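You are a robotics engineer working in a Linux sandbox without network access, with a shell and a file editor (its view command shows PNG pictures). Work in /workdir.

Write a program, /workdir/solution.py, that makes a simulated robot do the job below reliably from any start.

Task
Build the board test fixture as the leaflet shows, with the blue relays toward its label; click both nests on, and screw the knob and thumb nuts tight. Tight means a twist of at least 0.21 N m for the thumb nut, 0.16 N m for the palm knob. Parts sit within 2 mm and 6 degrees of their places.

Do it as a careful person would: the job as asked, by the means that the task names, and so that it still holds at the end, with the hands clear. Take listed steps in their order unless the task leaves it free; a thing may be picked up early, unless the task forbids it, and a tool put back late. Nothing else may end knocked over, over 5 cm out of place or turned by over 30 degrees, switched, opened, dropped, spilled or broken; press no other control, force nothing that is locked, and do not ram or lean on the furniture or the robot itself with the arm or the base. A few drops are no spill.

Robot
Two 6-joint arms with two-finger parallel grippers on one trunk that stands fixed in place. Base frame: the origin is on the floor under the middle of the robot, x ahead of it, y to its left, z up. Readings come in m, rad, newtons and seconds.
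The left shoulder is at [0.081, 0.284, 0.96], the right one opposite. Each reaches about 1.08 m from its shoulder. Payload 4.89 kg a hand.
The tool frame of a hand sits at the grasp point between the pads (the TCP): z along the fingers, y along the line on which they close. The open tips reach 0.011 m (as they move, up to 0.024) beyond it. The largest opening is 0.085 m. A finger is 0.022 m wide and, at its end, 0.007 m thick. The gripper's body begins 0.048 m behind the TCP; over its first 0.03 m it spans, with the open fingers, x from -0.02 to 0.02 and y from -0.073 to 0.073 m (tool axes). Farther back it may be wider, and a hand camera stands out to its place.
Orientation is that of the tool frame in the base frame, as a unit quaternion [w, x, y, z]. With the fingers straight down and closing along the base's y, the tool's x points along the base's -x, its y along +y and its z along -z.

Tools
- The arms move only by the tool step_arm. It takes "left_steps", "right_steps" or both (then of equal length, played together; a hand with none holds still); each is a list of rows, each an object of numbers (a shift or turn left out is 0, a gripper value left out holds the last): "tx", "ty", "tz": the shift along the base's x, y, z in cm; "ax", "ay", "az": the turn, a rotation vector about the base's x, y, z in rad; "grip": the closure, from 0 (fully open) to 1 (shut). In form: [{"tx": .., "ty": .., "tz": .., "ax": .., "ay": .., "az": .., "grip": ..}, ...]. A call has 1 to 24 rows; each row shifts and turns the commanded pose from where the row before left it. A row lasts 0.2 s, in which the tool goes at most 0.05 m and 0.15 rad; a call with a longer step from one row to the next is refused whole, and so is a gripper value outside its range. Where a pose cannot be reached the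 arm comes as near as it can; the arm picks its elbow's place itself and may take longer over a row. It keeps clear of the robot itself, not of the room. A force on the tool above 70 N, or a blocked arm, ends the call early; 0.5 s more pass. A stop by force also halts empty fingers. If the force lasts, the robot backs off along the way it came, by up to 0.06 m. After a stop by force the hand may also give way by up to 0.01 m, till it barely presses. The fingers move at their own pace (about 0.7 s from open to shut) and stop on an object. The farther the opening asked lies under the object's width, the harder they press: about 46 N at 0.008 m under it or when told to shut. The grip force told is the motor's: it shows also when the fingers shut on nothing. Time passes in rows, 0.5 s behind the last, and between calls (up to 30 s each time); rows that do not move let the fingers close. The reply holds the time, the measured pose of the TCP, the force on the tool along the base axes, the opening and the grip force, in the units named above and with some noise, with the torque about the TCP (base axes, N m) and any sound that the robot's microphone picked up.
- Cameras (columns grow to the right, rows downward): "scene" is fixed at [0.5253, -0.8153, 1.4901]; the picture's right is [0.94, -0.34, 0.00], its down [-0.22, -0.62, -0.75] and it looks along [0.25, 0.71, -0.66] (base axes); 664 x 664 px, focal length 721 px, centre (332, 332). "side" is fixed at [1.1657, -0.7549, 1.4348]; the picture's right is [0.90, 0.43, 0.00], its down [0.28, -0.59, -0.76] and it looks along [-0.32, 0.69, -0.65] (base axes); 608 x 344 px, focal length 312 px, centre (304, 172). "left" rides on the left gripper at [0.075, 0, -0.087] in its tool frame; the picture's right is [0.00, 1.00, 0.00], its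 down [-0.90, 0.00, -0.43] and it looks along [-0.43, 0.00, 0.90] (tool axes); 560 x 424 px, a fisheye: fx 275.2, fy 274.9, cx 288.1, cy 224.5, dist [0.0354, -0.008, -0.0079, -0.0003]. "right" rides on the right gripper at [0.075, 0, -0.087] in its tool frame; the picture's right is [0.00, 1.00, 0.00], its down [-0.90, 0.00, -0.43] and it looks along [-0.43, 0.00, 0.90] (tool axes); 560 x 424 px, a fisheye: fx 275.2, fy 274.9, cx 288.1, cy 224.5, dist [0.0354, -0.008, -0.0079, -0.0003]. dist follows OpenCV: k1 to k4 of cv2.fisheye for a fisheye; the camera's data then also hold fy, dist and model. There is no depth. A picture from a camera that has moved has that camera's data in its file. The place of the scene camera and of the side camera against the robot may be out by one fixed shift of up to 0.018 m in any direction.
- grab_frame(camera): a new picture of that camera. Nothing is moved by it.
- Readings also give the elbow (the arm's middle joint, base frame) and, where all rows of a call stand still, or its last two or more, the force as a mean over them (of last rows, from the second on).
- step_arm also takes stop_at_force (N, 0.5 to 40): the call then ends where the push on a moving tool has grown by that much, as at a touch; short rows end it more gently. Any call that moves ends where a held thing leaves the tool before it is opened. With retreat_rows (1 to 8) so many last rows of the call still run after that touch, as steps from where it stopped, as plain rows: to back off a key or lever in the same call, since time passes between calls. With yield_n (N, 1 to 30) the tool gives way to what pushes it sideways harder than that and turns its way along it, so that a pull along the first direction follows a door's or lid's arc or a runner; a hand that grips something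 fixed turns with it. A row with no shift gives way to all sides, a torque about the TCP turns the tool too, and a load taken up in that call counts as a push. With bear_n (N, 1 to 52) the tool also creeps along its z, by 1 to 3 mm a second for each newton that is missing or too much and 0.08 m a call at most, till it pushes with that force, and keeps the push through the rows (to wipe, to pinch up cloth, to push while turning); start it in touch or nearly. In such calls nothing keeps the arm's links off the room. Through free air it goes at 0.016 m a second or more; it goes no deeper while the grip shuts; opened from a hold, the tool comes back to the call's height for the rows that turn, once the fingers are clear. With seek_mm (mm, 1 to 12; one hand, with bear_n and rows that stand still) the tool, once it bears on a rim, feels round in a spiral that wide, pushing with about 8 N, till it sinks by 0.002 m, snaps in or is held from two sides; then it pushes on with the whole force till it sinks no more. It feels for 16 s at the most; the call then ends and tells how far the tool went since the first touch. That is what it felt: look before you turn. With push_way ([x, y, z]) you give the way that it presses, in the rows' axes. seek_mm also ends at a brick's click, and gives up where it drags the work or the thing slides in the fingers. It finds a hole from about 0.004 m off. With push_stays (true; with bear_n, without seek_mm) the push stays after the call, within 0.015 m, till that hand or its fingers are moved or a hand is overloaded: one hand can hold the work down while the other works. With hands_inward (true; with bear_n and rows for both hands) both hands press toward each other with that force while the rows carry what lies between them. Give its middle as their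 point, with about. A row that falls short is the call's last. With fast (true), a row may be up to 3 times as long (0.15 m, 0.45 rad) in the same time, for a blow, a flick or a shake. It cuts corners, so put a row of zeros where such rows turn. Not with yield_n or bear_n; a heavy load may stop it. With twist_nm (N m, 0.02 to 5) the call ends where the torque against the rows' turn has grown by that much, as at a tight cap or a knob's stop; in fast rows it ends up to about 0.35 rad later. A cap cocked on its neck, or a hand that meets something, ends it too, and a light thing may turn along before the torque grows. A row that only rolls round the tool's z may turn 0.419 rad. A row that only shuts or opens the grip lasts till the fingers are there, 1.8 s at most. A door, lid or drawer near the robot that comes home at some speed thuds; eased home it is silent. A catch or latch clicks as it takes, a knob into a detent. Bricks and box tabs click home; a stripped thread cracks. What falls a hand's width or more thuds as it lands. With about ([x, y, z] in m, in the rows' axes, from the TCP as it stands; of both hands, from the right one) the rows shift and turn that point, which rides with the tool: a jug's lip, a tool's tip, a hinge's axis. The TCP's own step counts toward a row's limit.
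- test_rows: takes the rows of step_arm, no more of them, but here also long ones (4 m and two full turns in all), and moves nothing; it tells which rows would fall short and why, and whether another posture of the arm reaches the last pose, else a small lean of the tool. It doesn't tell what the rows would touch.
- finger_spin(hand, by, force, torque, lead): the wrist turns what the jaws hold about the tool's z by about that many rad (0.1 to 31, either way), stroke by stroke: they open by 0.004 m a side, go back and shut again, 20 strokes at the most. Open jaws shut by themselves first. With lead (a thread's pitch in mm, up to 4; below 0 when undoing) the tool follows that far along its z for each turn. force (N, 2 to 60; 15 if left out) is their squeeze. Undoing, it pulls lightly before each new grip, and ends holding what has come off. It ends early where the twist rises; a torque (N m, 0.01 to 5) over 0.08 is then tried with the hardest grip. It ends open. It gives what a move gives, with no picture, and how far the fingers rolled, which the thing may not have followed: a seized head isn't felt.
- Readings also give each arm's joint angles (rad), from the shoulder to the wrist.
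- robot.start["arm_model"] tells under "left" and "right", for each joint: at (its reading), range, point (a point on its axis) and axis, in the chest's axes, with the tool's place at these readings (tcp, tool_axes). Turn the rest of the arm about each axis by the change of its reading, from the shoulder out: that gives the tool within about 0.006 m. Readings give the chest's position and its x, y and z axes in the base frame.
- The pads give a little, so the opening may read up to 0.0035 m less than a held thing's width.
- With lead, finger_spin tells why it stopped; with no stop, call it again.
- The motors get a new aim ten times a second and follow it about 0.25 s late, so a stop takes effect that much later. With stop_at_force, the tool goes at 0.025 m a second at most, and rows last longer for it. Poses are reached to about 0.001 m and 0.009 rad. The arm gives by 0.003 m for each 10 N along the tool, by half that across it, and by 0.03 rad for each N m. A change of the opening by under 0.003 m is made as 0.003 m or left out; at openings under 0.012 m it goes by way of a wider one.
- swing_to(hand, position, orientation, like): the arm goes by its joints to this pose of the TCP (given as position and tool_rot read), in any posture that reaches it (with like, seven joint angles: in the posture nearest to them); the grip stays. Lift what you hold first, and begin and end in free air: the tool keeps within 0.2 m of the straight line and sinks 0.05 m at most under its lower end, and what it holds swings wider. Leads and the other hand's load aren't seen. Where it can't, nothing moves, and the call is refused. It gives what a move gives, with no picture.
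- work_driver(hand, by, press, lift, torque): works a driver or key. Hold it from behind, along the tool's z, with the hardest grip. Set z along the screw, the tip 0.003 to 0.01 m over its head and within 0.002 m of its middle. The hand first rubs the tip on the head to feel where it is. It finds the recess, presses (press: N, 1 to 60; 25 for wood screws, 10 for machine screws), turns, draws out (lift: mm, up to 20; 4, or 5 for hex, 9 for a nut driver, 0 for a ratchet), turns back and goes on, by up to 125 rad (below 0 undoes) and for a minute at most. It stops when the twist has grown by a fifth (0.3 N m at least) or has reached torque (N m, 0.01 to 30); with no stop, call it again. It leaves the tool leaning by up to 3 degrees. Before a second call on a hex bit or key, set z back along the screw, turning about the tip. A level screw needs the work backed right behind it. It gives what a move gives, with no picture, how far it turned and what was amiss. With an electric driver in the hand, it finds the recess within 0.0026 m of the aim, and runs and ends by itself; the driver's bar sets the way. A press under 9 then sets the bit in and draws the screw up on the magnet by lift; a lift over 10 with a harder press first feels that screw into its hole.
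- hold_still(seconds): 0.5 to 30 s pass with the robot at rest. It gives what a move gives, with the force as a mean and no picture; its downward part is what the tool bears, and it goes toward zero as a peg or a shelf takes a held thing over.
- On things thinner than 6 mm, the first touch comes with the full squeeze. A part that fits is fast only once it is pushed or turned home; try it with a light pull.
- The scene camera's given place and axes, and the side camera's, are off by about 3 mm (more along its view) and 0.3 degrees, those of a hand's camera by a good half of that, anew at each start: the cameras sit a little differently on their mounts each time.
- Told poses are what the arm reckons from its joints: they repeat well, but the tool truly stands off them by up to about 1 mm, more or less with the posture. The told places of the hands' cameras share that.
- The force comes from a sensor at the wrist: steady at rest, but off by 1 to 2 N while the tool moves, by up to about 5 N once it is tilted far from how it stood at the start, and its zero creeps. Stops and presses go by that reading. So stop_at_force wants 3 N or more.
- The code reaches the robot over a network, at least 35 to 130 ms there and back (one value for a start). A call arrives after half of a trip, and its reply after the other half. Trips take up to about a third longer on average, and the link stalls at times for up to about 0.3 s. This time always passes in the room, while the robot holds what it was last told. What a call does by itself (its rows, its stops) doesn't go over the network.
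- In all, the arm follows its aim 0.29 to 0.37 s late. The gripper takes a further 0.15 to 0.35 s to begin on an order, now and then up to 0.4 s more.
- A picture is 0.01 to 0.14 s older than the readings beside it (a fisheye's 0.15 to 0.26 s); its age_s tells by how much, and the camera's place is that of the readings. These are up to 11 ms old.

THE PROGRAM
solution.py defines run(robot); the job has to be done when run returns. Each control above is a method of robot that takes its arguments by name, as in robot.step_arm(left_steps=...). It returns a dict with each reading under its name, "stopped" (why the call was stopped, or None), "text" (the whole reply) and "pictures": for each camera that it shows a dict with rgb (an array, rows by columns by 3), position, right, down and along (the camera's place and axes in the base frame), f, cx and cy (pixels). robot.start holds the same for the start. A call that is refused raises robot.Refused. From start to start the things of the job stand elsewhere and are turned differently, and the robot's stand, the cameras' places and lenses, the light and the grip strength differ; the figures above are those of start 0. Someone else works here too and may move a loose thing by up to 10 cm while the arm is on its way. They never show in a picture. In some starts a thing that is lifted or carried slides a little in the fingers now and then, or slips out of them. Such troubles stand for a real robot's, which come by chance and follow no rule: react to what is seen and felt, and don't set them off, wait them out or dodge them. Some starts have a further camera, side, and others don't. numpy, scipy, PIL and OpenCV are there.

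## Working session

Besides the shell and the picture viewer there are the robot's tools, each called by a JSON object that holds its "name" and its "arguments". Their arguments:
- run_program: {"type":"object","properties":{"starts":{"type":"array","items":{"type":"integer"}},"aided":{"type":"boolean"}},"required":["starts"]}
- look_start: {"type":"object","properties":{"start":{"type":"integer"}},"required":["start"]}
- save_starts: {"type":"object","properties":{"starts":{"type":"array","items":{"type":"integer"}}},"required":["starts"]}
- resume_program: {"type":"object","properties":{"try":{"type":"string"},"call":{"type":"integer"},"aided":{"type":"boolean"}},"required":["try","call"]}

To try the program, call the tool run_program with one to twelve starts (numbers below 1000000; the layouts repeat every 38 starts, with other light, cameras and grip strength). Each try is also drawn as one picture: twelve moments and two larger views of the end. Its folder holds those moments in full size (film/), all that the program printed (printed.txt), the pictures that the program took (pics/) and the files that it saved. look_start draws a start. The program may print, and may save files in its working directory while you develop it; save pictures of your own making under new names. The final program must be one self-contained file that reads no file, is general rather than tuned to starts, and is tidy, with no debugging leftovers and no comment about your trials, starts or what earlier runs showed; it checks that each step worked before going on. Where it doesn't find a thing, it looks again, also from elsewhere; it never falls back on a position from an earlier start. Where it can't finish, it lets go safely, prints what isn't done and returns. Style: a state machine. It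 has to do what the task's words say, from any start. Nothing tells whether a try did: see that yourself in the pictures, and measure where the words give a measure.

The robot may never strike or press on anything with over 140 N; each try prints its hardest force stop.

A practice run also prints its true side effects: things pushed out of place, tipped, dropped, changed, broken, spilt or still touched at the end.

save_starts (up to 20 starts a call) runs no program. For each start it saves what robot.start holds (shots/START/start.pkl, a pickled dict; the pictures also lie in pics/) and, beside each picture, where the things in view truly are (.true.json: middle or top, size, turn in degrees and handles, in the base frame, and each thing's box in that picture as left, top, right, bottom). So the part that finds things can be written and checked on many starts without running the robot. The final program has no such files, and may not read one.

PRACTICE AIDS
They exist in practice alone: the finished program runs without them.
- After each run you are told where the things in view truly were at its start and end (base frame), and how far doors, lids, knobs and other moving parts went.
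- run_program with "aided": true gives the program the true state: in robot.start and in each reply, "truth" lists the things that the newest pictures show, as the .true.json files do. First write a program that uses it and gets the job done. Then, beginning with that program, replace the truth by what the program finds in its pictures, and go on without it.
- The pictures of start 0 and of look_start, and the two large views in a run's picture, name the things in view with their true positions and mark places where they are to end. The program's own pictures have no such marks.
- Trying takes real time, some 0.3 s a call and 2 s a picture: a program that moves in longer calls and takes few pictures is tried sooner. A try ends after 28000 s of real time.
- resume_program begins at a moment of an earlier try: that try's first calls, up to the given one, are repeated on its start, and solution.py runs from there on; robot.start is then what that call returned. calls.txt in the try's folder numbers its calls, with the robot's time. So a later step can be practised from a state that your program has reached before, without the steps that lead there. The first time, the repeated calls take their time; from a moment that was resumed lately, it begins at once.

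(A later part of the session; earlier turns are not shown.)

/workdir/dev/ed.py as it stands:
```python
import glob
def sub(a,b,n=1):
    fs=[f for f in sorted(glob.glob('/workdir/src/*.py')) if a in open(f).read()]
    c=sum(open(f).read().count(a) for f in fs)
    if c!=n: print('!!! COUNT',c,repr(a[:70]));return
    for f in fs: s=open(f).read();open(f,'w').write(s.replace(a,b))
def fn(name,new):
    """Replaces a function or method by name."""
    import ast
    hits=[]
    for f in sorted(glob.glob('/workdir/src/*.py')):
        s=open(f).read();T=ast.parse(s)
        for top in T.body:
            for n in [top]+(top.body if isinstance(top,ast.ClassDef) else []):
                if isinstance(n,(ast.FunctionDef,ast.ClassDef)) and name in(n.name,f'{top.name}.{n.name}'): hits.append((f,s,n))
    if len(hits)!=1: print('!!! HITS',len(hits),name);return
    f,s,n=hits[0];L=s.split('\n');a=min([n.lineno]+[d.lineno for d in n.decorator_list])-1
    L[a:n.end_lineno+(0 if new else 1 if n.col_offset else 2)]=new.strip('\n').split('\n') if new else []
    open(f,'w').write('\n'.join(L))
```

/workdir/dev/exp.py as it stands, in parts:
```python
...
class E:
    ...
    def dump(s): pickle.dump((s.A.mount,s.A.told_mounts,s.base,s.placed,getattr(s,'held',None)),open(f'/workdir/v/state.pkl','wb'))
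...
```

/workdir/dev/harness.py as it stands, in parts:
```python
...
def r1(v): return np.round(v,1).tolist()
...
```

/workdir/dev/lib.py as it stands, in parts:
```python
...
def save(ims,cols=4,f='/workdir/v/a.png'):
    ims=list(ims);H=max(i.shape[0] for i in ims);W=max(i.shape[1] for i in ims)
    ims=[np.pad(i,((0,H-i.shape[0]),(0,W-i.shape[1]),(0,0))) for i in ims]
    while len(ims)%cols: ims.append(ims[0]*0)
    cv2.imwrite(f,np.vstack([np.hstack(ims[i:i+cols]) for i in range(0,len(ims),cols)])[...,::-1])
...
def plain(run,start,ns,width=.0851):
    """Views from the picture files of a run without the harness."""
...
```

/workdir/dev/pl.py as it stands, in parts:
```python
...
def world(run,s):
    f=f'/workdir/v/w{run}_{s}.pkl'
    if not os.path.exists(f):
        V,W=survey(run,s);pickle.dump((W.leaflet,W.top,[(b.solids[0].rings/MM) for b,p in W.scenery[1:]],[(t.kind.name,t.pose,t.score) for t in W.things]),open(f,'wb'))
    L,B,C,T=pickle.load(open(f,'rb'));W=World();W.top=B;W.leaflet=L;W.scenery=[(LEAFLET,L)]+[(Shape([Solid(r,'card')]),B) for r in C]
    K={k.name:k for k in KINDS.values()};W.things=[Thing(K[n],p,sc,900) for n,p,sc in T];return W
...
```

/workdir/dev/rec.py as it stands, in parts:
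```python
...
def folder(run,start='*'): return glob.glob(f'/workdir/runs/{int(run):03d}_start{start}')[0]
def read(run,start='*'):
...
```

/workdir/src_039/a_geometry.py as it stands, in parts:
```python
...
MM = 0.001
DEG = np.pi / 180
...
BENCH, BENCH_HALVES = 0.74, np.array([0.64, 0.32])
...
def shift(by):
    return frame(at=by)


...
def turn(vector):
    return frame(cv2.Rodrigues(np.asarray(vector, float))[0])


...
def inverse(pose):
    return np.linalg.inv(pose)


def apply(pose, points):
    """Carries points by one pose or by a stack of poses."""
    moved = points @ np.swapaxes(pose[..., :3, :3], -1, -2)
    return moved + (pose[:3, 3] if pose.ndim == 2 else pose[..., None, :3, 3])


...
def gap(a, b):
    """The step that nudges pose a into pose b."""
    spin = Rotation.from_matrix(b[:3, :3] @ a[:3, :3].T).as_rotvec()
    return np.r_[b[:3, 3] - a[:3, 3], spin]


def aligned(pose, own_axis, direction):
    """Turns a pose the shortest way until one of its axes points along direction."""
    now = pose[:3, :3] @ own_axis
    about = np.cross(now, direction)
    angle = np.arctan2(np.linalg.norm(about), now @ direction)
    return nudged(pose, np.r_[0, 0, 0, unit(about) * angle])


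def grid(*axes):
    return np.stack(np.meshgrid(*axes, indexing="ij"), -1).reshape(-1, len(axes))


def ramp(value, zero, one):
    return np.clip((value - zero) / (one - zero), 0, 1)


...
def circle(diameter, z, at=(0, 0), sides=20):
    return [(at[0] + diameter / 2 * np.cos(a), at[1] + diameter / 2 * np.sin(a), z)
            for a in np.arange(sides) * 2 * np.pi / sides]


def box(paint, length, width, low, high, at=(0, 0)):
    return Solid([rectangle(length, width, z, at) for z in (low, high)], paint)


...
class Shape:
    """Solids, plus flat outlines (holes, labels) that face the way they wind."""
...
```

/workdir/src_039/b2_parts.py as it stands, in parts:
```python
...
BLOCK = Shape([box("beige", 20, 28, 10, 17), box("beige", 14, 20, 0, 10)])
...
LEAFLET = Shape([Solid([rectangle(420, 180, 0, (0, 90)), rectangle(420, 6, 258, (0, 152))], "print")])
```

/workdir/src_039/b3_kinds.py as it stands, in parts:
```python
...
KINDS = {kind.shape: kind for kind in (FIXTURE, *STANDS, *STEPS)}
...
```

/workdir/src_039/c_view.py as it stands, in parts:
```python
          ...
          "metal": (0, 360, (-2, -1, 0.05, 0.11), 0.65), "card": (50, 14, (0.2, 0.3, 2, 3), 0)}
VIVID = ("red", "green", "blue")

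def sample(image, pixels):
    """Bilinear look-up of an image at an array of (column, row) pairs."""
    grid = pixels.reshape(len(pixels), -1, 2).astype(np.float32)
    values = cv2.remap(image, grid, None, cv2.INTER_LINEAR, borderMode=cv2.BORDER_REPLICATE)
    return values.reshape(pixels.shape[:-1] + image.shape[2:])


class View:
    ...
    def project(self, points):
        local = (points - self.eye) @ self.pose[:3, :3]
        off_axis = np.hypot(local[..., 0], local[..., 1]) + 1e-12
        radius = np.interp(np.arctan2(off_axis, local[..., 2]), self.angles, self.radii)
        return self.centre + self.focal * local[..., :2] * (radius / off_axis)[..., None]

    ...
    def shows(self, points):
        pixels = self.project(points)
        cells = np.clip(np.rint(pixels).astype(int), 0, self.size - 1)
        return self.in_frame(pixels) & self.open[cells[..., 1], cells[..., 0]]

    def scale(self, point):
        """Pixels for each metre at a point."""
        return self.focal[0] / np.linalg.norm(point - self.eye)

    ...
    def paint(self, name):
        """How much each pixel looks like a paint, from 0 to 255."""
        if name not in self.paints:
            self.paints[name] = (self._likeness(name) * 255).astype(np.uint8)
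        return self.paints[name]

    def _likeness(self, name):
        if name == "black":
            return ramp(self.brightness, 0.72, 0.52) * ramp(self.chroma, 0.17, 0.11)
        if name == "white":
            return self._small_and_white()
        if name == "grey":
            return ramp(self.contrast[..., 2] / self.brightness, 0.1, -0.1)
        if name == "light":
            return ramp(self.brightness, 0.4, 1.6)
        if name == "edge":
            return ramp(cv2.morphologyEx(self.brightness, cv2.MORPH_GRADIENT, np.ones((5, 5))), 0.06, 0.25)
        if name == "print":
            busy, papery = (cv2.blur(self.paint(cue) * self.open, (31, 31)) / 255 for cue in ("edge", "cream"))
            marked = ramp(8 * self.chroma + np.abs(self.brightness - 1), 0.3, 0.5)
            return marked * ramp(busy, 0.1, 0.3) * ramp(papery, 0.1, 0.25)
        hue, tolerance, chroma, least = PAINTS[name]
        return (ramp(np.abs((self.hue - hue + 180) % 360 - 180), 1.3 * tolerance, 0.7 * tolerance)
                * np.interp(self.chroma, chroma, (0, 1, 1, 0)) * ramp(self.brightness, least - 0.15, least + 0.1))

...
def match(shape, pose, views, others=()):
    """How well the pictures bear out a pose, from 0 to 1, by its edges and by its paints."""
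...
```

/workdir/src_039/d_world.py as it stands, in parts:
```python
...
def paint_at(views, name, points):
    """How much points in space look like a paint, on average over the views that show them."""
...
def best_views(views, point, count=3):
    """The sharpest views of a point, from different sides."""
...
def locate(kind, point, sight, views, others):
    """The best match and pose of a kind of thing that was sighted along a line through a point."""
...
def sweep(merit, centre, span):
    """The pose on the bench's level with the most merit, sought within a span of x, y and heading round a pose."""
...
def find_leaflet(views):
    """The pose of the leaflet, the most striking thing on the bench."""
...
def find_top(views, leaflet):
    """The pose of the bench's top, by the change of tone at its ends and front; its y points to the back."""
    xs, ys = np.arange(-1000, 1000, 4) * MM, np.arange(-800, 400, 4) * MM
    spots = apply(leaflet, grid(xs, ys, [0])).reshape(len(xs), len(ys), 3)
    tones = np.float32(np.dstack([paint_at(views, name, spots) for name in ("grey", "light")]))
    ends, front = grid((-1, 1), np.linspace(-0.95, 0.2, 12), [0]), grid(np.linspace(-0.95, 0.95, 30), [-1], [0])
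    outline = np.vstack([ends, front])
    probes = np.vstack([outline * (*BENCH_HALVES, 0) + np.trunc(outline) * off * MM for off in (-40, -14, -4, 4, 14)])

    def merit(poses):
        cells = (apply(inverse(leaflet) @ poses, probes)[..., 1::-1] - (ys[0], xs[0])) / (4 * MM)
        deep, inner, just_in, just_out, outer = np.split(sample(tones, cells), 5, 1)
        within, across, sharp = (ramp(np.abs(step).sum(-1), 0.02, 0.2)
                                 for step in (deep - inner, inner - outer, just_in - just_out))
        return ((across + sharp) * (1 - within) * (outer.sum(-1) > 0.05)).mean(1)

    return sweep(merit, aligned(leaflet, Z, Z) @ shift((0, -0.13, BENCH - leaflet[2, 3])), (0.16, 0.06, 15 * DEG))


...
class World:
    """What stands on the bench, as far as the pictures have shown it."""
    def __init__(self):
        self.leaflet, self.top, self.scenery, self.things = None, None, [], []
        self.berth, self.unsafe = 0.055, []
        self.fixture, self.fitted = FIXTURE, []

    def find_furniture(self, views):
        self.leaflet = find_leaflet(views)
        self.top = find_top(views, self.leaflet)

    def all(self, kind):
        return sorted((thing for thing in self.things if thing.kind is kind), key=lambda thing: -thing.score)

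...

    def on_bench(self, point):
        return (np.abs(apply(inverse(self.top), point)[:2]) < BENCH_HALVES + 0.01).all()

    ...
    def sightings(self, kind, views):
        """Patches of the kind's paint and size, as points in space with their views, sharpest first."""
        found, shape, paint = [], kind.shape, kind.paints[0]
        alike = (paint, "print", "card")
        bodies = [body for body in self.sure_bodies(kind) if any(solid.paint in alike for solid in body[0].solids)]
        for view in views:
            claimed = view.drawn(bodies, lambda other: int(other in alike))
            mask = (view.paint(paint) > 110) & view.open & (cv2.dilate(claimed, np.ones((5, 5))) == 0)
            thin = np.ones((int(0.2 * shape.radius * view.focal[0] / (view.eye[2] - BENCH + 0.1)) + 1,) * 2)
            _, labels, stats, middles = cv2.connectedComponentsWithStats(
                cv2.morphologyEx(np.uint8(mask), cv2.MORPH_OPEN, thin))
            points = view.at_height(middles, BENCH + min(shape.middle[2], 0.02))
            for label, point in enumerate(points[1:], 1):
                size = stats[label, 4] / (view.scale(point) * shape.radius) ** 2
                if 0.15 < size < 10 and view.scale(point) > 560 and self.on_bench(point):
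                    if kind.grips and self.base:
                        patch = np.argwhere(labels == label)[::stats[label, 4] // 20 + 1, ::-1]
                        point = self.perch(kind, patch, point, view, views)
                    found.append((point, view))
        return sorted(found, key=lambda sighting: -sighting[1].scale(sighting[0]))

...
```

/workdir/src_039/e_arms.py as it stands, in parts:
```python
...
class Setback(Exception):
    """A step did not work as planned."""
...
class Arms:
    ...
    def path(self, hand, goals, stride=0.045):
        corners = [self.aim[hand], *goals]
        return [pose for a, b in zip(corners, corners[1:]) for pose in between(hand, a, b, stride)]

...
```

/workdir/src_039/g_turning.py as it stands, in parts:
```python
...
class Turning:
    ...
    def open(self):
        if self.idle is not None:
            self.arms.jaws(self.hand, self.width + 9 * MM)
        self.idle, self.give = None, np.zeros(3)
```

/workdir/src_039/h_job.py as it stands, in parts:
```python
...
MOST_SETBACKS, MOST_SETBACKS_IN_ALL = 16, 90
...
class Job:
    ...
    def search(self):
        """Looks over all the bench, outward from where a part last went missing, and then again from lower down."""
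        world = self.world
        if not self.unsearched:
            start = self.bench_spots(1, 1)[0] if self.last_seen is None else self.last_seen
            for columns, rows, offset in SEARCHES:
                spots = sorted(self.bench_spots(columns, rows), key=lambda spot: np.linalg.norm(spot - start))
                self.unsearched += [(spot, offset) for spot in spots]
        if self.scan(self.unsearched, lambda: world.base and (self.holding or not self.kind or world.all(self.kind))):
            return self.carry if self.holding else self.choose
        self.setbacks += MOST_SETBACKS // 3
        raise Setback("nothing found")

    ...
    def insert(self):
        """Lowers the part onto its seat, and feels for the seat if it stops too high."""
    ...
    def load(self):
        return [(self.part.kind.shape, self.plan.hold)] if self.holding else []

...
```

```bash
cd /workdir; for d in runs/041_*; do [ -d $d/pics ] && mv $d/pics $d/keep; done; ls runs/041_start283/keep/*.png | wc -l; ls runs/041_start283/keep/*.png | sed 's/.*\///;s/.png//;s/_left/l/;s/_right/r/' | tr '\n' ' '
```

```text
205
000l 000r 000_scene 000_side 002l 003r 006l 007r 011l 014l 016l 019l 023r 025r 028r 030r 033r 035r 038r 040r 045r 057r 059r 063l 066l 071l 078l 082l 088l 094l 096l 104r 111r 115r 121r 126l 128l 133l 140l 144l 150l 154l 156l 161l 168l 171l 176l 181l 183l 186l 188l 193l 199l 203l 208l 214r 216r 220r 227r 231r 236r 240r 242r 246r 252r 256r 261r 265r 267r 270r 272r 274r 276r 280l 283l 285l 287l 290r 292r 294r 296r 298r 301r 303r 305r 307r 309r 311r 313r 315r 318r 320r 322r 324r 326r 329r 332l 335l 337l 339l 341l 344l 346l 348l 350l 352l 354l 357l 359l 361l 363l 365l 367l 371r 373r 375r 378r 380r 382r 385l 387l 389l 391l 394r 397r 399r 401r 403r 405r 407r 409r 411r 413r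 415r 417r 420r 422r 424r 426r 428r 430r 433r 436l 438l 440l 443l 445l 448l 450l 452l 454l 456l 458l 460l 462l 464l 466l 468l 470l 475r 477r 479r 481r 483r 485r 488l 490l 492l 494l 498r 500r 502r 504r 506r 508r 510r 512r 514r 516r 518r 520r 522r 525r 527r 529r 531r 533r 536r 539l 541l 543l 545l 547l 550l 552l 555l 557l 559l 561l 563l 565l 567l 569l 571l 573l 
```

View /workdir/runs/041_start283/film.png

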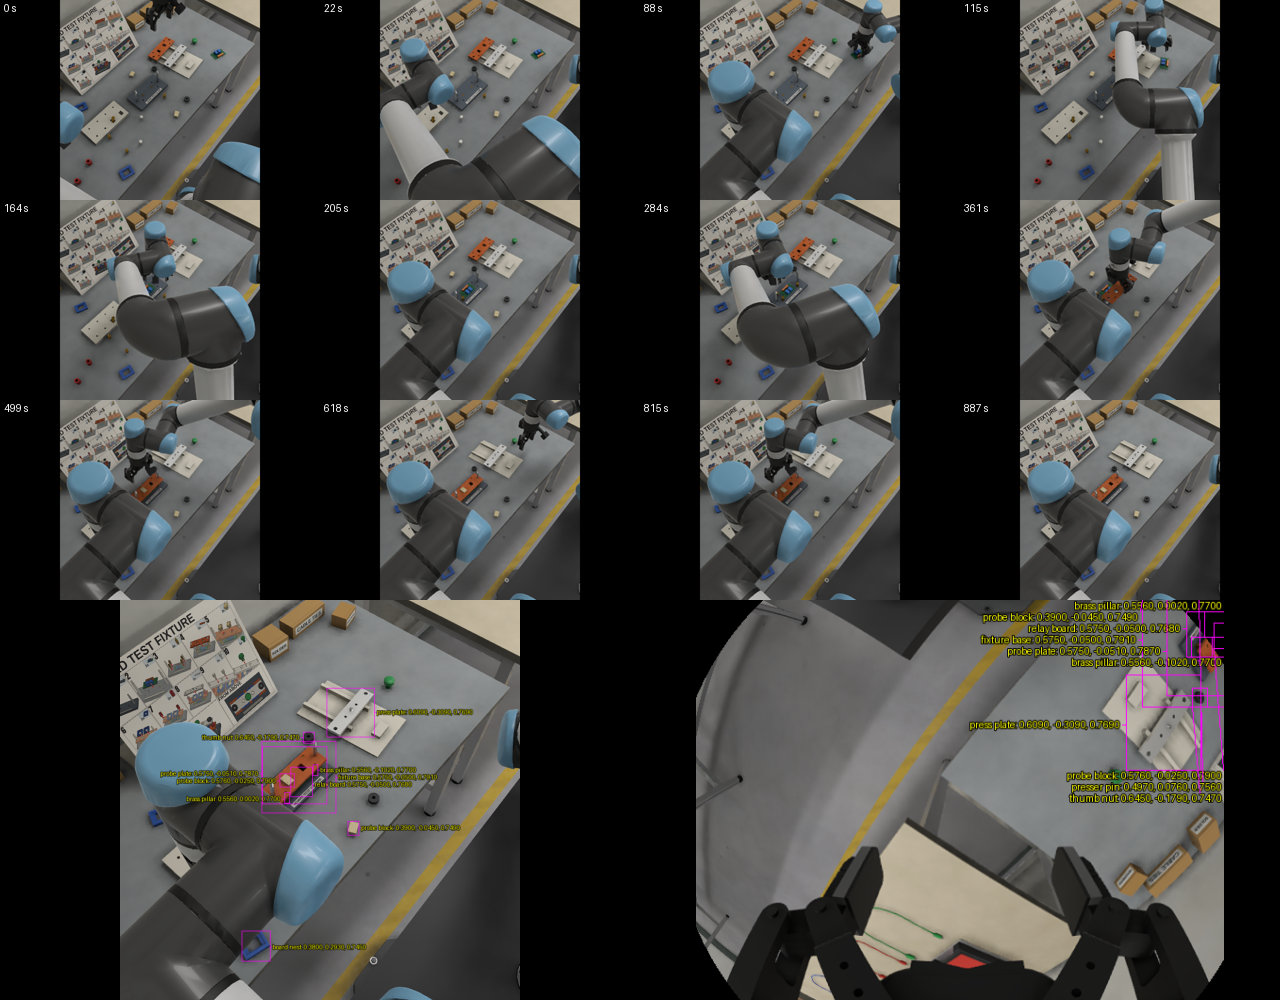

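```bash
cd /workdir && cat > /tmp/t.py <<'E'
import sys;sys.path.insert(0,'dev')
from harness import *
W=World();K=KINDS[BLOCK];C=np.array([.39,-.045,.749])
V0=plain(41,283,range(2,36));W.find_furniture(V0)
print(r1(W.leaflet[:3,3]*1e3),r1(W.top[:3,3]*1e3),np.arctan2(W.top[1,0],W.top[0,0])/DEG,r1(apply(inverse(W.top),C)*1e3),W.on_bench(C))
V=V0+plain(41,283,range(260,370));V=sorted([v for v in V if v.shows(C)],key=lambda v:-v.scale(C));ims=[]
for v in V[:8]:
    px=v.project(C+.008*Z)[None];print(v.n,round(v.scale(C)),[round(float(sample(a,px)[0]),2) for a in(v.hue,v.chroma,v.brightness,v.paint('beige'))])
print(locate(K,C,-Z,best_views(V,C),[])[0])
T=Shape([box('slate',1280,640,-1,0)],spacing=.01)
for v in V0[4:13]:
    im=v.rgb.copy()
    for x,y in v.project(apply(W.top,T.points)): cv2.circle(im,(int(x),int(y)),1,(255,0,255),-1)
    ims.append(cv2.resize(im,None,fx=.8,fy=.8))
save(ims,3)
E
python3 /tmp/t.py
```

```text
[814.4, -39.6, 744.9] [741.6, -49.1, 740.0] -89.77524283033948 [-5.4, -351.6, 9.0] False
313 1392 [65.76, 0.22, 1.62, 255.0]
332 1135 [62.86, 0.18, 1.53, 255.0]
298 1123 [65.29, 0.23, 1.59, 255.0]
261 1029 [67.31, 0.22, 1.57, 255.0]
270 901 [64.84, 0.21, 1.57, 255.0]
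23 887 [64.95, 0.21, 1.59, 255.0]
290 848 [65.49, 0.21, 1.63, 255.0]
341 848 [61.43, 0.18, 1.52, 255.0]
0.836211937446812
```

View /workdir/v/a.png

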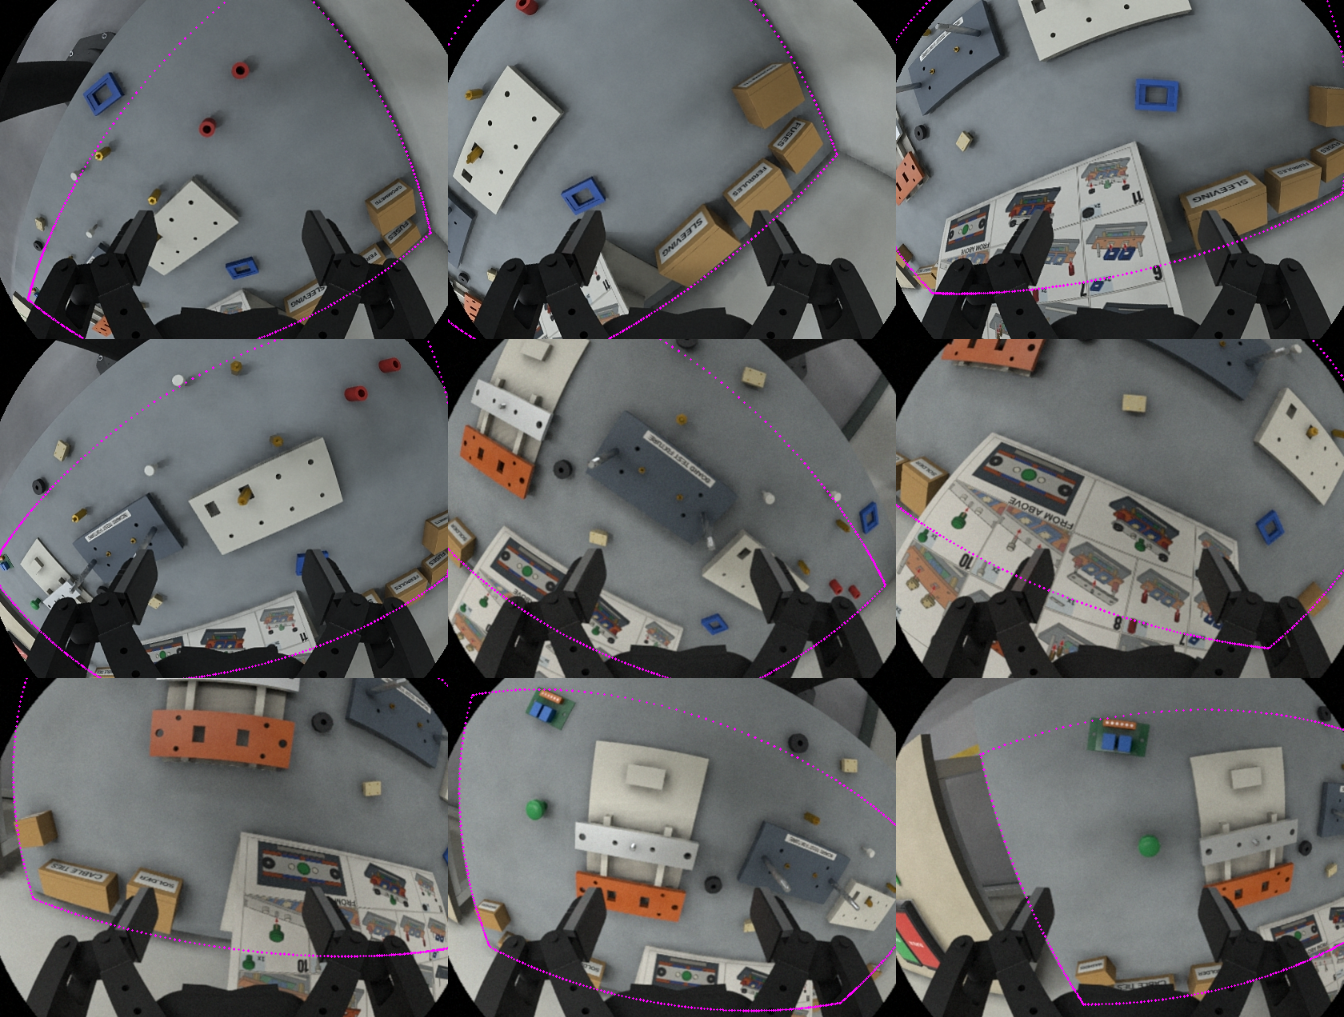

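```bash
cd /workdir && cat > dev/top.py <<'E'
"""top.py: caches tone maps of the surveys round the leaflet."""
import sys;sys.path.insert(0,'/workdir/dev')
from harness import *
import re
from multiprocessing import Pool
def survey(run,st):
    from rec import folder
    N=sorted(int(os.path.basename(f).split('_')[0]) for f in glob.glob(folder(run,st)+'/keep/*.png') if '/000_' not in f)[:14]
    return plain(run,st,N)
def one(a):
    V=survey(*a);L=find_leaflet(V);T=find_top(V,L)
    xs, ys = np.arange(-1000, 1000, 4) * MM, np.arange(-800, 400, 4) * MM
    spots = apply(L, grid(xs, ys, [0])).reshape(len(xs), len(ys), 3)
    for v in V: v.paints['rosy']=(ramp(v.contrast[...,1]/v.brightness,-.1,.1)*255).astype(np.uint8)
    return a,L,T,np.float32(np.dstack([paint_at(V,n,spots) for n in('grey','light','rosy')]))
JOBS=[tuple(map(int,re.findall(r'\d+',os.path.dirname(d)))) for d in sorted(glob.glob('/workdir/runs/*/keep')) if glob.glob(d+'/002_*.png') and len(glob.glob(d+'/*.png'))>40]
if __name__=='__main__':
    with Pool(2) as p: O=p.map(one,JOBS,1)
    pickle.dump(O,open('/tmp/tops.pkl','wb'))
    for lay in range(38):
        print(lay,' '.join(f"{a[1]}:({(inverse(L)@T)[0,3]*1e3:.0f},{(inverse(L)@T)[1,3]*1e3:.0f},{gap(L,T)[5]/DEG:.0f}|{(inverse(T)@L)[1,3]*1e3:.0f})" for a,L,T,_ in O if a[1]%38==lay))
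E
time python3 dev/top.py
```

```text
0 76:(30,-160,3|161) 152:(30,-164,3|165) 228:(30,-161,3|162) 266:(31,-163,3|165)
1 191:(-7,-128,4|127) 267:(-11,-125,4|124)
2 116:(-11,-152,-1|152) 192:(-7,-149,-1|149) 268:(-7,-150,-2|150)
3 231:(-19,-122,2|122) 269:(-27,-121,3|120)
4 194:(3,-151,0|151) 270:(11,-155,0|155)
5 195:(-23,-135,2|134) 271:(-23,-132,1|131)
6 234:(11,-135,-2|134) 272:(11,-136,-2|136)
7 121:(-8,-141,-6|141) 197:(-8,-141,-6|141) 273:(-8,-143,-6|143)
8 160:(-11,-124,0|124) 236:(-11,-124,-0|124) 274:(-15,-124,0|124)
9 161:(15,-157,3|158) 275:(16,-159,3|159)
10 238:(4,-104,4|104) 276:(4,-102,3|102)
11 239:(15,-142,3|143) 277:(15,-144,3|144)
12 164:(-16,-131,-5|132) 278:(-16,-155,-6|156)
13 241:(-34,-145,-1|146) 279:(-38,-145,-1|146)
14 280:(-58,-144,-6|149)
15 243:(-50,-101,-2|102) 281:(-46,-99,-2|101)
16 206:(-4,-93,-3|93) 282:(0,-93,-4|93)
17 283:(7,-73,-1|73)
18 246:(-11,-142,-8|143) 284:(-12,-141,-7|141)
19 171:(-11,-141,-3|141) 285:(-12,-141,-3|141)
20 134:(-30,-116,-1|117) 172:(-30,-118,-0|118) 210:(-27,-118,-1|118) 248:(-34,-116,-0|116) 286:(-26,-119,-1|119)
21 211:(-27,-133,-2|134) 287:(-27,-135,-2|135)
22 174:(-11,-152,-0|152) 288:(-11,-153,-0|153)
23 213:(-23,-165,1|165) 289:(-19,-167,1|166)
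24 214:(-42,-152,-3|154) 290:(-42,-155,-3|157)
25 101:(23,-115,4|116) 215:(27,-113,4|114) 291:(27,-113,4|114)
26 254:(-50,-101,-3|103) 292:(-50,-102,-3|105)
27 179:(-38,-119,-1|120) 293:(-38,-119,-1|120)
28 104:(27,-161,-1|160) 294:(27,-159,-2|158)
29 105:(38,-125,5|128) 143:(35,-125,4|127)
30 258:(23,-72,-1|71)
31 107:(7,-126,2|126) 259:(7,-127,2|127)
32 260:(-57,-116,-4|120)
33 185:(-23,-135,-4|136) 261:(-22,-136,-4|138)
34 262:(-53,-141,-2|143)
35 225:(-19,-156,3|155) 263:(-23,-158,3|156)
36 112:(53,-126,10|133) 264:(53,-126,9|133)
37 113:(-30,-151,2|150) 189:(-34,-148,2|147) 265:(-34,-145,3|144)
real	4m18.624s
user	8m19.832s
sys	0m2.438s
```

```bash
cd /workdir && cat > /tmp/t.py <<'E'
import sys;sys.path.insert(0,'dev')
from harness import *
from multiprocessing import Pool
O=pickle.load(open('/tmp/tops.pkl','rb'))
xs, ys = np.arange(-1000, 1000, 4) * MM, np.arange(-800, 400, 4) * MM
def ft(tones,leaflet,ch,back,lo=.02,hi=.2):
    tones=np.ascontiguousarray(tones[...,:ch])
    ends, front = grid((-1, 1), np.linspace(-0.95, 0.2, 12), [0]), grid(np.linspace(-0.95, 0.95, 30), [-1], [0])
    outline = np.vstack([ends, front]+[grid(np.r_[-.97:-.4:6j,.4:.97:6j],[1],[0])]*back)
    probes = np.vstack([outline * (*BENCH_HALVES, 0) + np.trunc(outline) * off * MM for off in (-40, -14, -4, 4, 14)])
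    def merit(poses):
        cells = (apply(inverse(leaflet) @ poses, probes)[..., 1::-1] - (ys[0], xs[0])) / (4 * MM)
        deep, inner, just_in, just_out, outer = np.split(sample(tones, cells), 5, 1)
        within, across, sharp = (ramp(np.abs(step).sum(-1), lo, hi) for step in (deep - inner, inner - outer, just_in - just_out))
        return ((across + sharp) * (1 - within) * (outer.sum(-1) > 0.05)).mean(1)
    T=sweep(merit, aligned(leaflet, Z, Z) @ shift((0, -0.13, BENCH - leaflet[2, 3])), (0.16, 0.06, 15 * DEG))
    m=merit(np.array([T@shift(Y*d*MM) for d in (0,*range(-100,-15,4),*range(16,100,4))]))
    return round((inverse(T)@leaflet)[1,3]*1e3),round(float(m[0]-m[1:].max()),2)
def one(o): return [ft(o[3],o[1],*v) for v in((2,0),(3,0),(3,1))]
with Pool(2) as p: R=p.map(one,O)
for o,r in zip(O,R):
    if np.ptp([x[0] for x in r])>5 or min(x[1] for x in r)<.1: print(o[0],o[0][1]%38,r)
print(np.percentile(np.array(R)[...,1],(0,10,50),axis=0))
ims=[]
for o in O:
    if o[0][1] in(283,258,164):
        for c in range(3): ims.append(cv2.resize(np.uint8(np.dstack([o[3][...,c].T[::-1]*255]*3)),None,fx=.85,fy=.85))
save(ims,3)
E
python3 /tmp/t.py
```

```text
(39, 278) 12 [(156, 0.13), (133, 0.49), (133, 0.38)]
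(41, 283) 17 [(73, 0.01), (74, -0.01), (94, 0.13)]
[[ 0.01 -0.01  0.1 ]
 [ 0.23  0.45  0.3 ]
 [ 0.34  0.59  0.45]]
```

View /workdir/v/a.png

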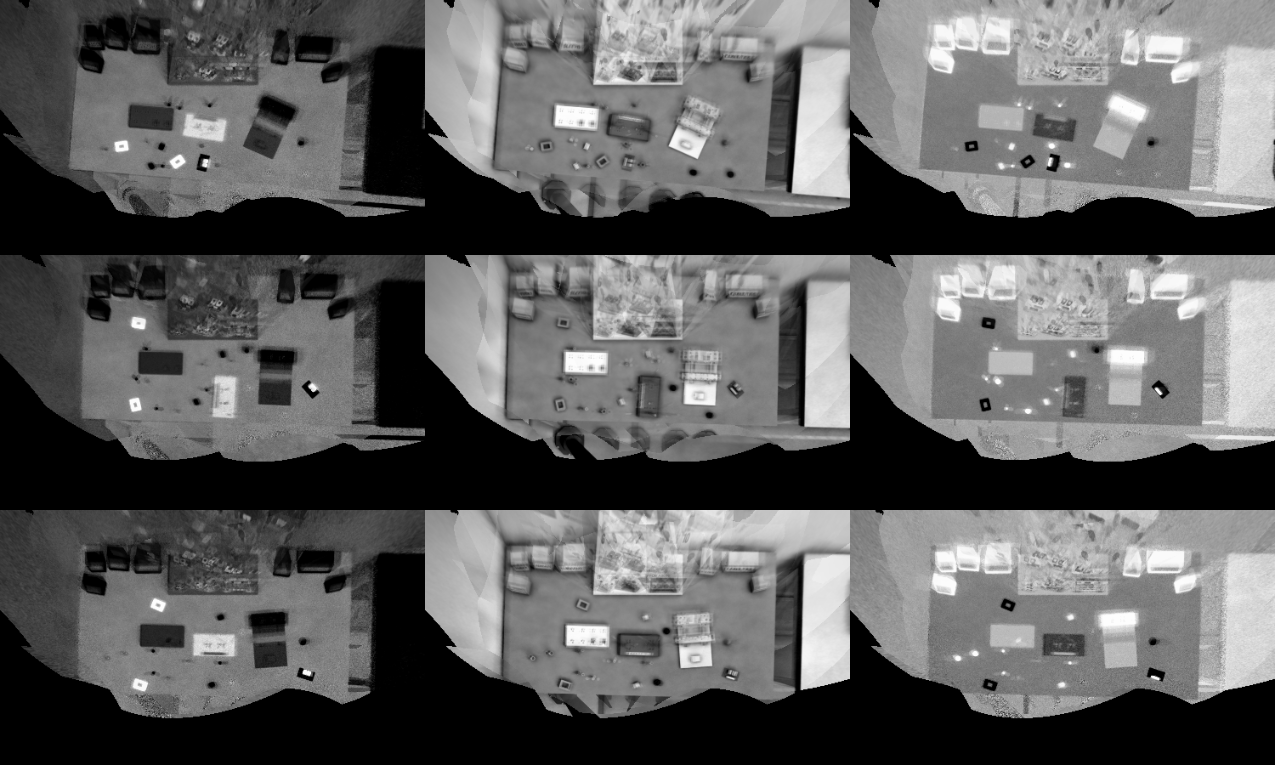

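```bash
cd /workdir && cat > /tmp/t2.py <<'E'
import sys;sys.path.insert(0,'dev')
from harness import *
O=pickle.load(open('/tmp/tops.pkl','rb'))
def edge(tones,L,T,pts,n):
    ds=np.arange(-120,121,2);m=[]
    for d in ds:
        P=[sample(tones,(apply(inverse(L)@T,pts+n*(d+o)*MM)[None,:,1::-1]-(-.8,-1))/.004)[0] for o in(-40,-14,-4,4,14)]
        w,a,s=(ramp(np.abs(x).sum(-1),.02,.2) for x in(P[0]-P[1],P[1]-P[4],P[2]-P[3]))
        m.append(((a+s)*(1-w)*(P[4].sum(-1)>.05)).mean())
    return ds[np.argmax(m)],max(m)
seen={}
for a,L,T,t in O:
    E=[edge(t,L,T,grid(np.linspace(-.6,.6,40),[-.32],[0]),-Y),edge(t,L,T,grid(np.linspace(-.63,.63,80),[.32],[0]),Y),edge(t,L,T,grid([-.64],np.linspace(-.3,.1,20),[0]),-X),edge(t,L,T,grid([.64],np.linspace(-.3,.1,20),[0]),X)]
    front=-(inverse(T)[1,3]+.32)*1e3-E[0][0]
    seen[a[1]%38]=f"{a[1]%38}: "+' '.join(f'{d}' for d,m in E)+f' f{front:.0f}'
print(' | '.join(seen[k] for k in sorted(seen)))
E
python3 /tmp/t2.py
```

```text
0: 0 -72 -6 -4 f582 | 1: 2 80 -12 2 f536 | 2: 2 -76 -4 -6 f487 | 3: 0 -72 -10 0 f435 | 4: 2 94 -4 -2 f631 | 5: 2 -80 -6 -4 f532 | 6: -2 -76 -8 -2 f436 | 7: 2 -80 -8 -4 f532 | 8: 0 -74 -6 2 f483 | 9: 2 -76 -4 -8 f532 | 10: 0 -72 -22 -2 f435 | 11: 0 -74 -6 -4 f533 | 12: -30 96 -12 0 f490 | 13: 2 70 -10 0 f433 | 14: 2 58 -10 0 f333 | 15: 0 -78 -6 0 f635 | 16: 0 76 -22 -2 f535 | 17: 80 -26 -8 -2 f341 | 18: 2 -76 -16 0 f533 | 19: -2 -76 -12 -2 f436 | 20: -2 82 -8 -6 f534 | 21: -4 78 -8 0 f540 | 22: 0 -76 -4 -8 f485 | 23: 0 -74 -4 -6 f534 | 24: -2 -68 -4 -6 f585 | 25: 2 92 -2 -4 f631 | 26: -2 -74 -10 -2 f436 | 27: 0 -70 -10 -4 f433 | 28: 2 -74 -8 -2 f583 | 29: 0 -72 -6 -2 f585 | 30: -2 -70 -10 2 f484 | 31: 2 76 -10 -4 f536 | 32: 0 -72 -12 2 f484 | 33: -2 -74 -6 -4 f436 | 34: 0 72 -12 2 f535 | 35: 0 -72 -20 -4 f533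 | 36: 0 102 -4 -4 f584 | 37: 4 -76 -30 0 f335
```

```bash
cd /workdir && cat > /tmp/t3.py <<'E'
exec(open('/tmp/t2.py').read().split('seen={}')[0])
a,L,T,t=[o for o in O if o[0][1]==283][0]
for yaw in(-2,-1,0,1,2):
    T2=T@turn(Z*yaw*DEG);print(yaw,edge(t,L,T2,grid(np.linspace(-.6,.6,40),[-.32],[0]),-Y),[edge(t,L,T2@shift(Y*dy),grid([s*.64],np.linspace(-.3,.064,12),[0]),s*X) for dy in(0,-.08) for s in(-1,1)])
im=np.uint8(t[...,2].T[::-1]*255);im=cv2.resize(np.dstack([im]*3),None,fx=2.5,fy=2.5)
for TT,c in((T,(255,0,255)),(T@shift(-.08*Y),(0,255,0))):
    for p in apply(inverse(L)@TT,Shape([box('slate',1280,640,-1,0)],spacing=.03).points): cv2.circle(im,(int((p[0]+1)/.004*2.5),int((.4-p[1])/.004*2.5)),1,c,-1)
save([im[:650]],1)
E
python3 /tmp/t3.py | sed 's/np.[a-z]*64//g'
```

```text
-2 ((84), np.float32(0.6015485)) [((-10), np.float32(1.0018756)), ((4), np.float32(1.5883571)), ((-18), np.float32(0.8859257)), ((6), np.float32(1.5800327))]
-1 ((82), np.float32(0.6534368)) [((-10), np.float32(0.94267386)), ((4), np.float32(1.6785377)), ((-30), np.float32(0.88872296)), ((4), np.float32(1.6797204))]
0 ((80), np.float32(0.66323817)) [((-10), np.float32(0.9409368)), ((-2), np.float32(1.8225764)), ((-12), np.float32(0.85174304)), ((0), np.float32(1.6442739))]
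1 ((84), np.float32(0.6536648)) [((-6), np.float32(1.0602983)), ((-2), np.float32(1.6458162)), ((-18), np.float32(0.80722743)), ((-6), np.float32(1.6801473))]
2 ((86), np.float32(0.5492319)) [((-8), np.float32(1.0106181)), ((-4), np.float32(1.5795335)), ((-6), np.float32(0.8923766)), ((-6), np.float32(1.5991784))]
```

View /workdir/v/a.png

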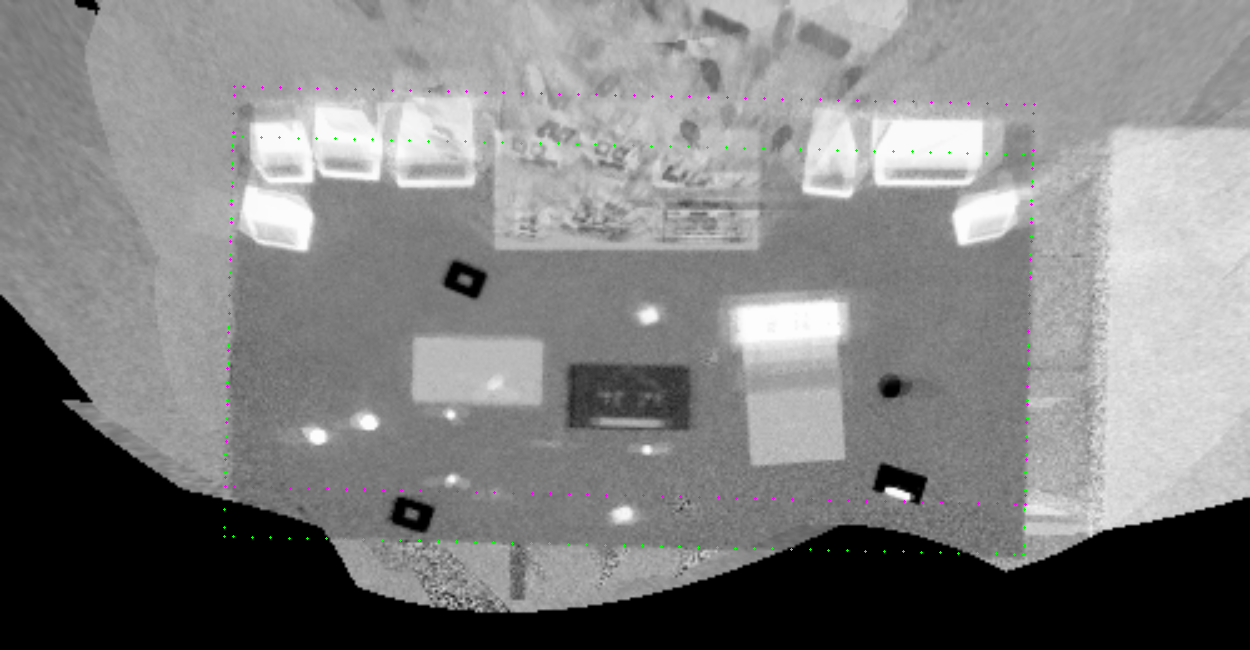

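```bash
cd /workdir && python3 - <<'E'
s=open('/tmp/t.py').read()
s=s.replace("def ft(tones,leaflet,ch,back,lo=.02,hi=.2):","def ft(tones,leaflet,ch,mode,back=0,lo=.02,hi=.2):")
s=s.replace("        return ((across + sharp) * (1 - within) * (outer.sum(-1) > 0.05)).mean(1)",
"        return ([(across + sharp) * (1 - within),across+sharp-2*within,np.maximum(across+sharp-2*within,-.5)][mode] * (outer.sum(-1) > 0.05)).mean(1)")
s=s.replace("((2,0),(3,0),(3,1))","((3,0),(3,1),(3,2),(3,1,0,.02,.35))").replace("<.1:","<.25:")
open('/tmp/t.py','w').write(s.split('ims=[]')[0])
E
python3 /tmp/t.py
```

```text
(27, 189) 37 [(146, 0.22), (147, 0.41), (147, 0.38), (147, 0.41)]
(41, 283) 17 [(74, -0.01), (159, 0.29), (157, 0.27), (156, 0.22)]
[[-0.01  0.29  0.27  0.22]
 [ 0.45  0.59  0.56  0.47]
 [ 0.59  0.74  0.71  0.66]]
```

```bash
cd /workdir && cat > /tmp/e.py <<'E'
import sys;sys.path.insert(0,'dev')
from ed import *
sub('''        if name == "grey":
            return ramp(self.contrast[..., 2] / self.brightness, 0.1, -0.1)
''','''        if name in TINTS:
            return ramp(self.contrast[..., 1 + TINTS.index(name)] / self.brightness, -0.1, 0.1)
''')
sub('VIVID = ("red", "green", "blue")','VIVID, TINTS = ("red", "green", "blue"), ("reddish", "yellowish")')
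sub('for name in ("grey", "light")]','for name in ("light", *TINTS)]')
sub("((across + sharp) * (1 - within) * (outer","((across + sharp - 2 * within) * (outer")
sub('''    def on_bench(self, point):
        return (np.abs(apply(inverse(self.top), point)[:2]) < BENCH_HALVES + 0.01).all()''','''    def on_bench(self, point, margin=0.01):
        return (np.abs(apply(inverse(self.top), point)[:2]) < BENCH_HALVES + margin).all()''')
sub("> 560 and self.on_bench(point):","> 560 and self.on_bench(point, self.fringe):")
sub("self.berth, self.unsafe = 0.055, []","self.berth, self.fringe, self.unsafe = 0.055, 0.01, []")
sub('''        self.setbacks += MOST_SETBACKS // 3
        raise Setback("nothing found")''','''        world.fringe += 0.06
        self.setbacks += MOST_SETBACKS // 3
        raise Setback("nothing found")''')
E
python3 /tmp/e.py; grep -n '"grey"' src/*.py; cat > dev/top2.py <<'E'
import sys;sys.path.insert(0,'/workdir/dev')
from top import *
def two(a):
    V=survey(*a);L=find_leaflet(V);T=find_top(V,L);L0=find_leaflet(V[:4]);T0=find_top(V[:4],L0)
    front=apply(T,grid(np.linspace(-.58,.58,30),[-.29],[.01]))
    return a,T,T0,match(LEAFLET,L0,V[:4]),np.mean([sum(bool(v.shows(p)) and v.scale(p)>560 for v in V)>0 and len(best_views(V,p))>1 for p in front])
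with Pool(2) as p: O=p.map(two,[j for j in JOBS if j[0]>=35],1)
for lay in range(38):
    print(lay,' '.join(f"f{-(inverse(T)[1,3]+.32)*1e3:.0f}({(inverse(T)@T0)[0,3]*1e3:.0f},{(inverse(T)@T0)[1,3]*1e3:.0f},{gap(T,T0)[5]/DEG:.0f}){'!'*int(m<.38)}c{c*10:.0f}" for a,T,T0,m,c in O if a[1]%38==lay),end=' | ')
E
time python3 dev/top2.py
```

```text
0 f583(3,0,0)c10 f584(6,4,-0)c10 | 1 f535(-1,-1,0)c10 f534(0,1,-1)c10 | 2 f485(-1,-2,0)c10 f485(-3,2,-0)c10 | 3 f437(0,-6,-0)c10 f435(0,-3,-0)c10 | 4 f632(3,-1,-0)c10 f631(-3,3,-0)c10 | 5 f531(4,-2,-0)c10 f534(0,-1,-0)c10 | 6 f435(-3,-1,-0)c10 f436(1,0,-0)c10 | 7 f533(0,-1,-0)c10 f532(6,3,-0)c10 | 8 f487(-4,-1,0)c10 f483(5,7,-0)c10 | 9 f534(1,-2,0)c10 | 10 f435(1,-1,0)c10 f435(8,5,0)c10 | 11 f533(-1,-4,-0)c10 f535(-2,-0,-0)c10 | 12 f483(3,-5,-1)c10 | 13 f434(1,-2,-0)c10 f434(0,1,-0)c10 | 14 f336(0,72,1)c7 | 15 f635(-3,-5,0)c10 f633(2,-1,-0)c10 | 16 f533(0,-0,-0)c10 f533(-3,2,0)c10 | 17 f337(-2,72,1)c6 | 18 f534(4,4,-0)c10 f533(-1,-1,-1)c10 | 19 f436(4,-1,0)c10 | 20 f535(-1,2,0)c8 f535(-31,1,-0)c6 f533(4,-5,-0)c9 | 21 f535(6,-2,0)c8 f536(-4,1,1)c8 | 22 f485(1,-1,-0)c10 | 23 f535(0,4,1)c8 f534(7,-6,-0)c8 | 24 f584(-0,0,0)c10 f586(2,2,0)c10 | 25 f631(0,-0,-0)c10 f632(-1,-2,-0)c10 | 26 f436(-4,-4,0)c10 f435(9,-6,-0)c10 | 27 f435(0,1,-0)c10 | 28 f582(-1,-3,-1)c10 | 29  | 30 f484(3,-6,-0)c10 | 31 f534(8,-8,-0)c10 | 32 f484(8,1,1)c10 | 33 f437(0,-4,-0)c10 | 34 f535(1,-2,0)c10 | 35 f535(5,3,0)c10 f533(8,-2,-0)c10 | 36 f584(-0,-2,0)c10 | 37 f339(-1,56,0)c7 | 
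real	3m27.981s
user	6m47.320s
sys	0m1.467s
```

```bash
cd /workdir && cat > /tmp/e.py <<'E'
import sys;sys.path.insert(0,'dev')
from ed import *
sub("np.linspace(-0.95, 0.2, 12)","np.linspace(-0.55, 0.2, 12)")
sub('''        return ((across + sharp - 2 * within) * (outer.sum(-1) > 0.05)).mean(1)

    return sweep(merit, aligned(leaflet, Z, Z) @ shift((0, -0.13, BENCH - leaflet[2, 3])), (0.16, 0.06, 15 * DEG))
''','''        unusual = np.abs((inverse(usual) @ poses)[:, 1, 3])
        return ((across + sharp - 2 * within) * (outer.sum(-1) > 0.05)).mean(1) - unusual

    return sweep(merit, usual, (0.16, 0.07, 15 * DEG))
''')
sub('''for off in (-40, -14, -4, 4, 14)])
''','''for off in (-40, -14, -4, 4, 14)])
    usual = aligned(leaflet, Z, Z) @ shift((0, -0.13, BENCH - leaflet[2, 3]))
''')
E
python3 /tmp/e.py; python3 dev/top2.py
```

```text
0 f583(-6,-2,1)c10 f584(1,1,-0)c10 | 1 f535(-1,-2,-0)c10 f534(0,1,-1)c10 | 2 f485(-5,2,0)c10 f487(-3,1,0)c10 | 3 f437(0,-2,0)c10 f434(4,-0,-1)c10 | 4 f631(3,6,-0)c10 f632(-3,-0,-0)c10 | 5 f533(4,-4,0)c10 f534(0,0,-0)c10 | 6 f434(1,2,0)c10 f435(0,0,-0)c10 | 7 f534(0,-1,-1)c10 f532(5,3,-0)c10 | 8 f486(-4,0,0)c10 f484(1,2,-0)c10 | 9 f535(1,-4,1)c10 | 10 f435(4,-1,0)c10 f436(-4,-5,0)c10 | 11 f534(-1,3,-0)c10 f533(-2,1,-0)c10 | 12 f484(-1,-5,0)c10 | 13 f435(-3,2,-0)c10 f434(0,2,-0)c10 | 14 f337(5,-2,-1)c7 | 15 f635(-3,-4,0)c10 f632(2,-0,-0)c10 | 16 f533(0,-0,-0)c10 f534(0,3,-0)c10 | 17 f340(6,66,0)c6 | 18 f535(0,-0,0)c10 f533(1,0,-0)c10 | 19 f436(4,-2,-0)c10 | 20 f535(-1,-3,-0)c8 f536(10,3,1)c6 f532(8,-3,-1)c9 | 21 f535(6,3,1)c8 f537(0,2,1)c8 | 22 f482(1,4,-0)c10 | 23 f533(5,-9,-0)c7 f535(7,-3,-1)c8 | 24 f584(-0,-1,-0)c10 f584(3,-2,0)c10 | 25 f630(-4,-0,0)c10 f631(-4,2,-1)c10 | 26 f436(-3,-9,-0)c10 f435(5,-4,-0)c10 | 27 f433(0,1,0)c10 | 28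 f583(-1,-2,0)c10 | 29  | 30 f483(4,-4,-0)c10 | 31 f536(8,-8,-1)c10 | 32 f485(8,0,-0)c10 | 33 f436(-0,-5,-0)c10 | 34 f537(6,1,-0)c10 | 35 f536(5,1,0)c10 f534(8,-3,-0)c10 | 36 f583(-0,-2,0)c10 | 37 f338(1,18,1)c7 | 
```

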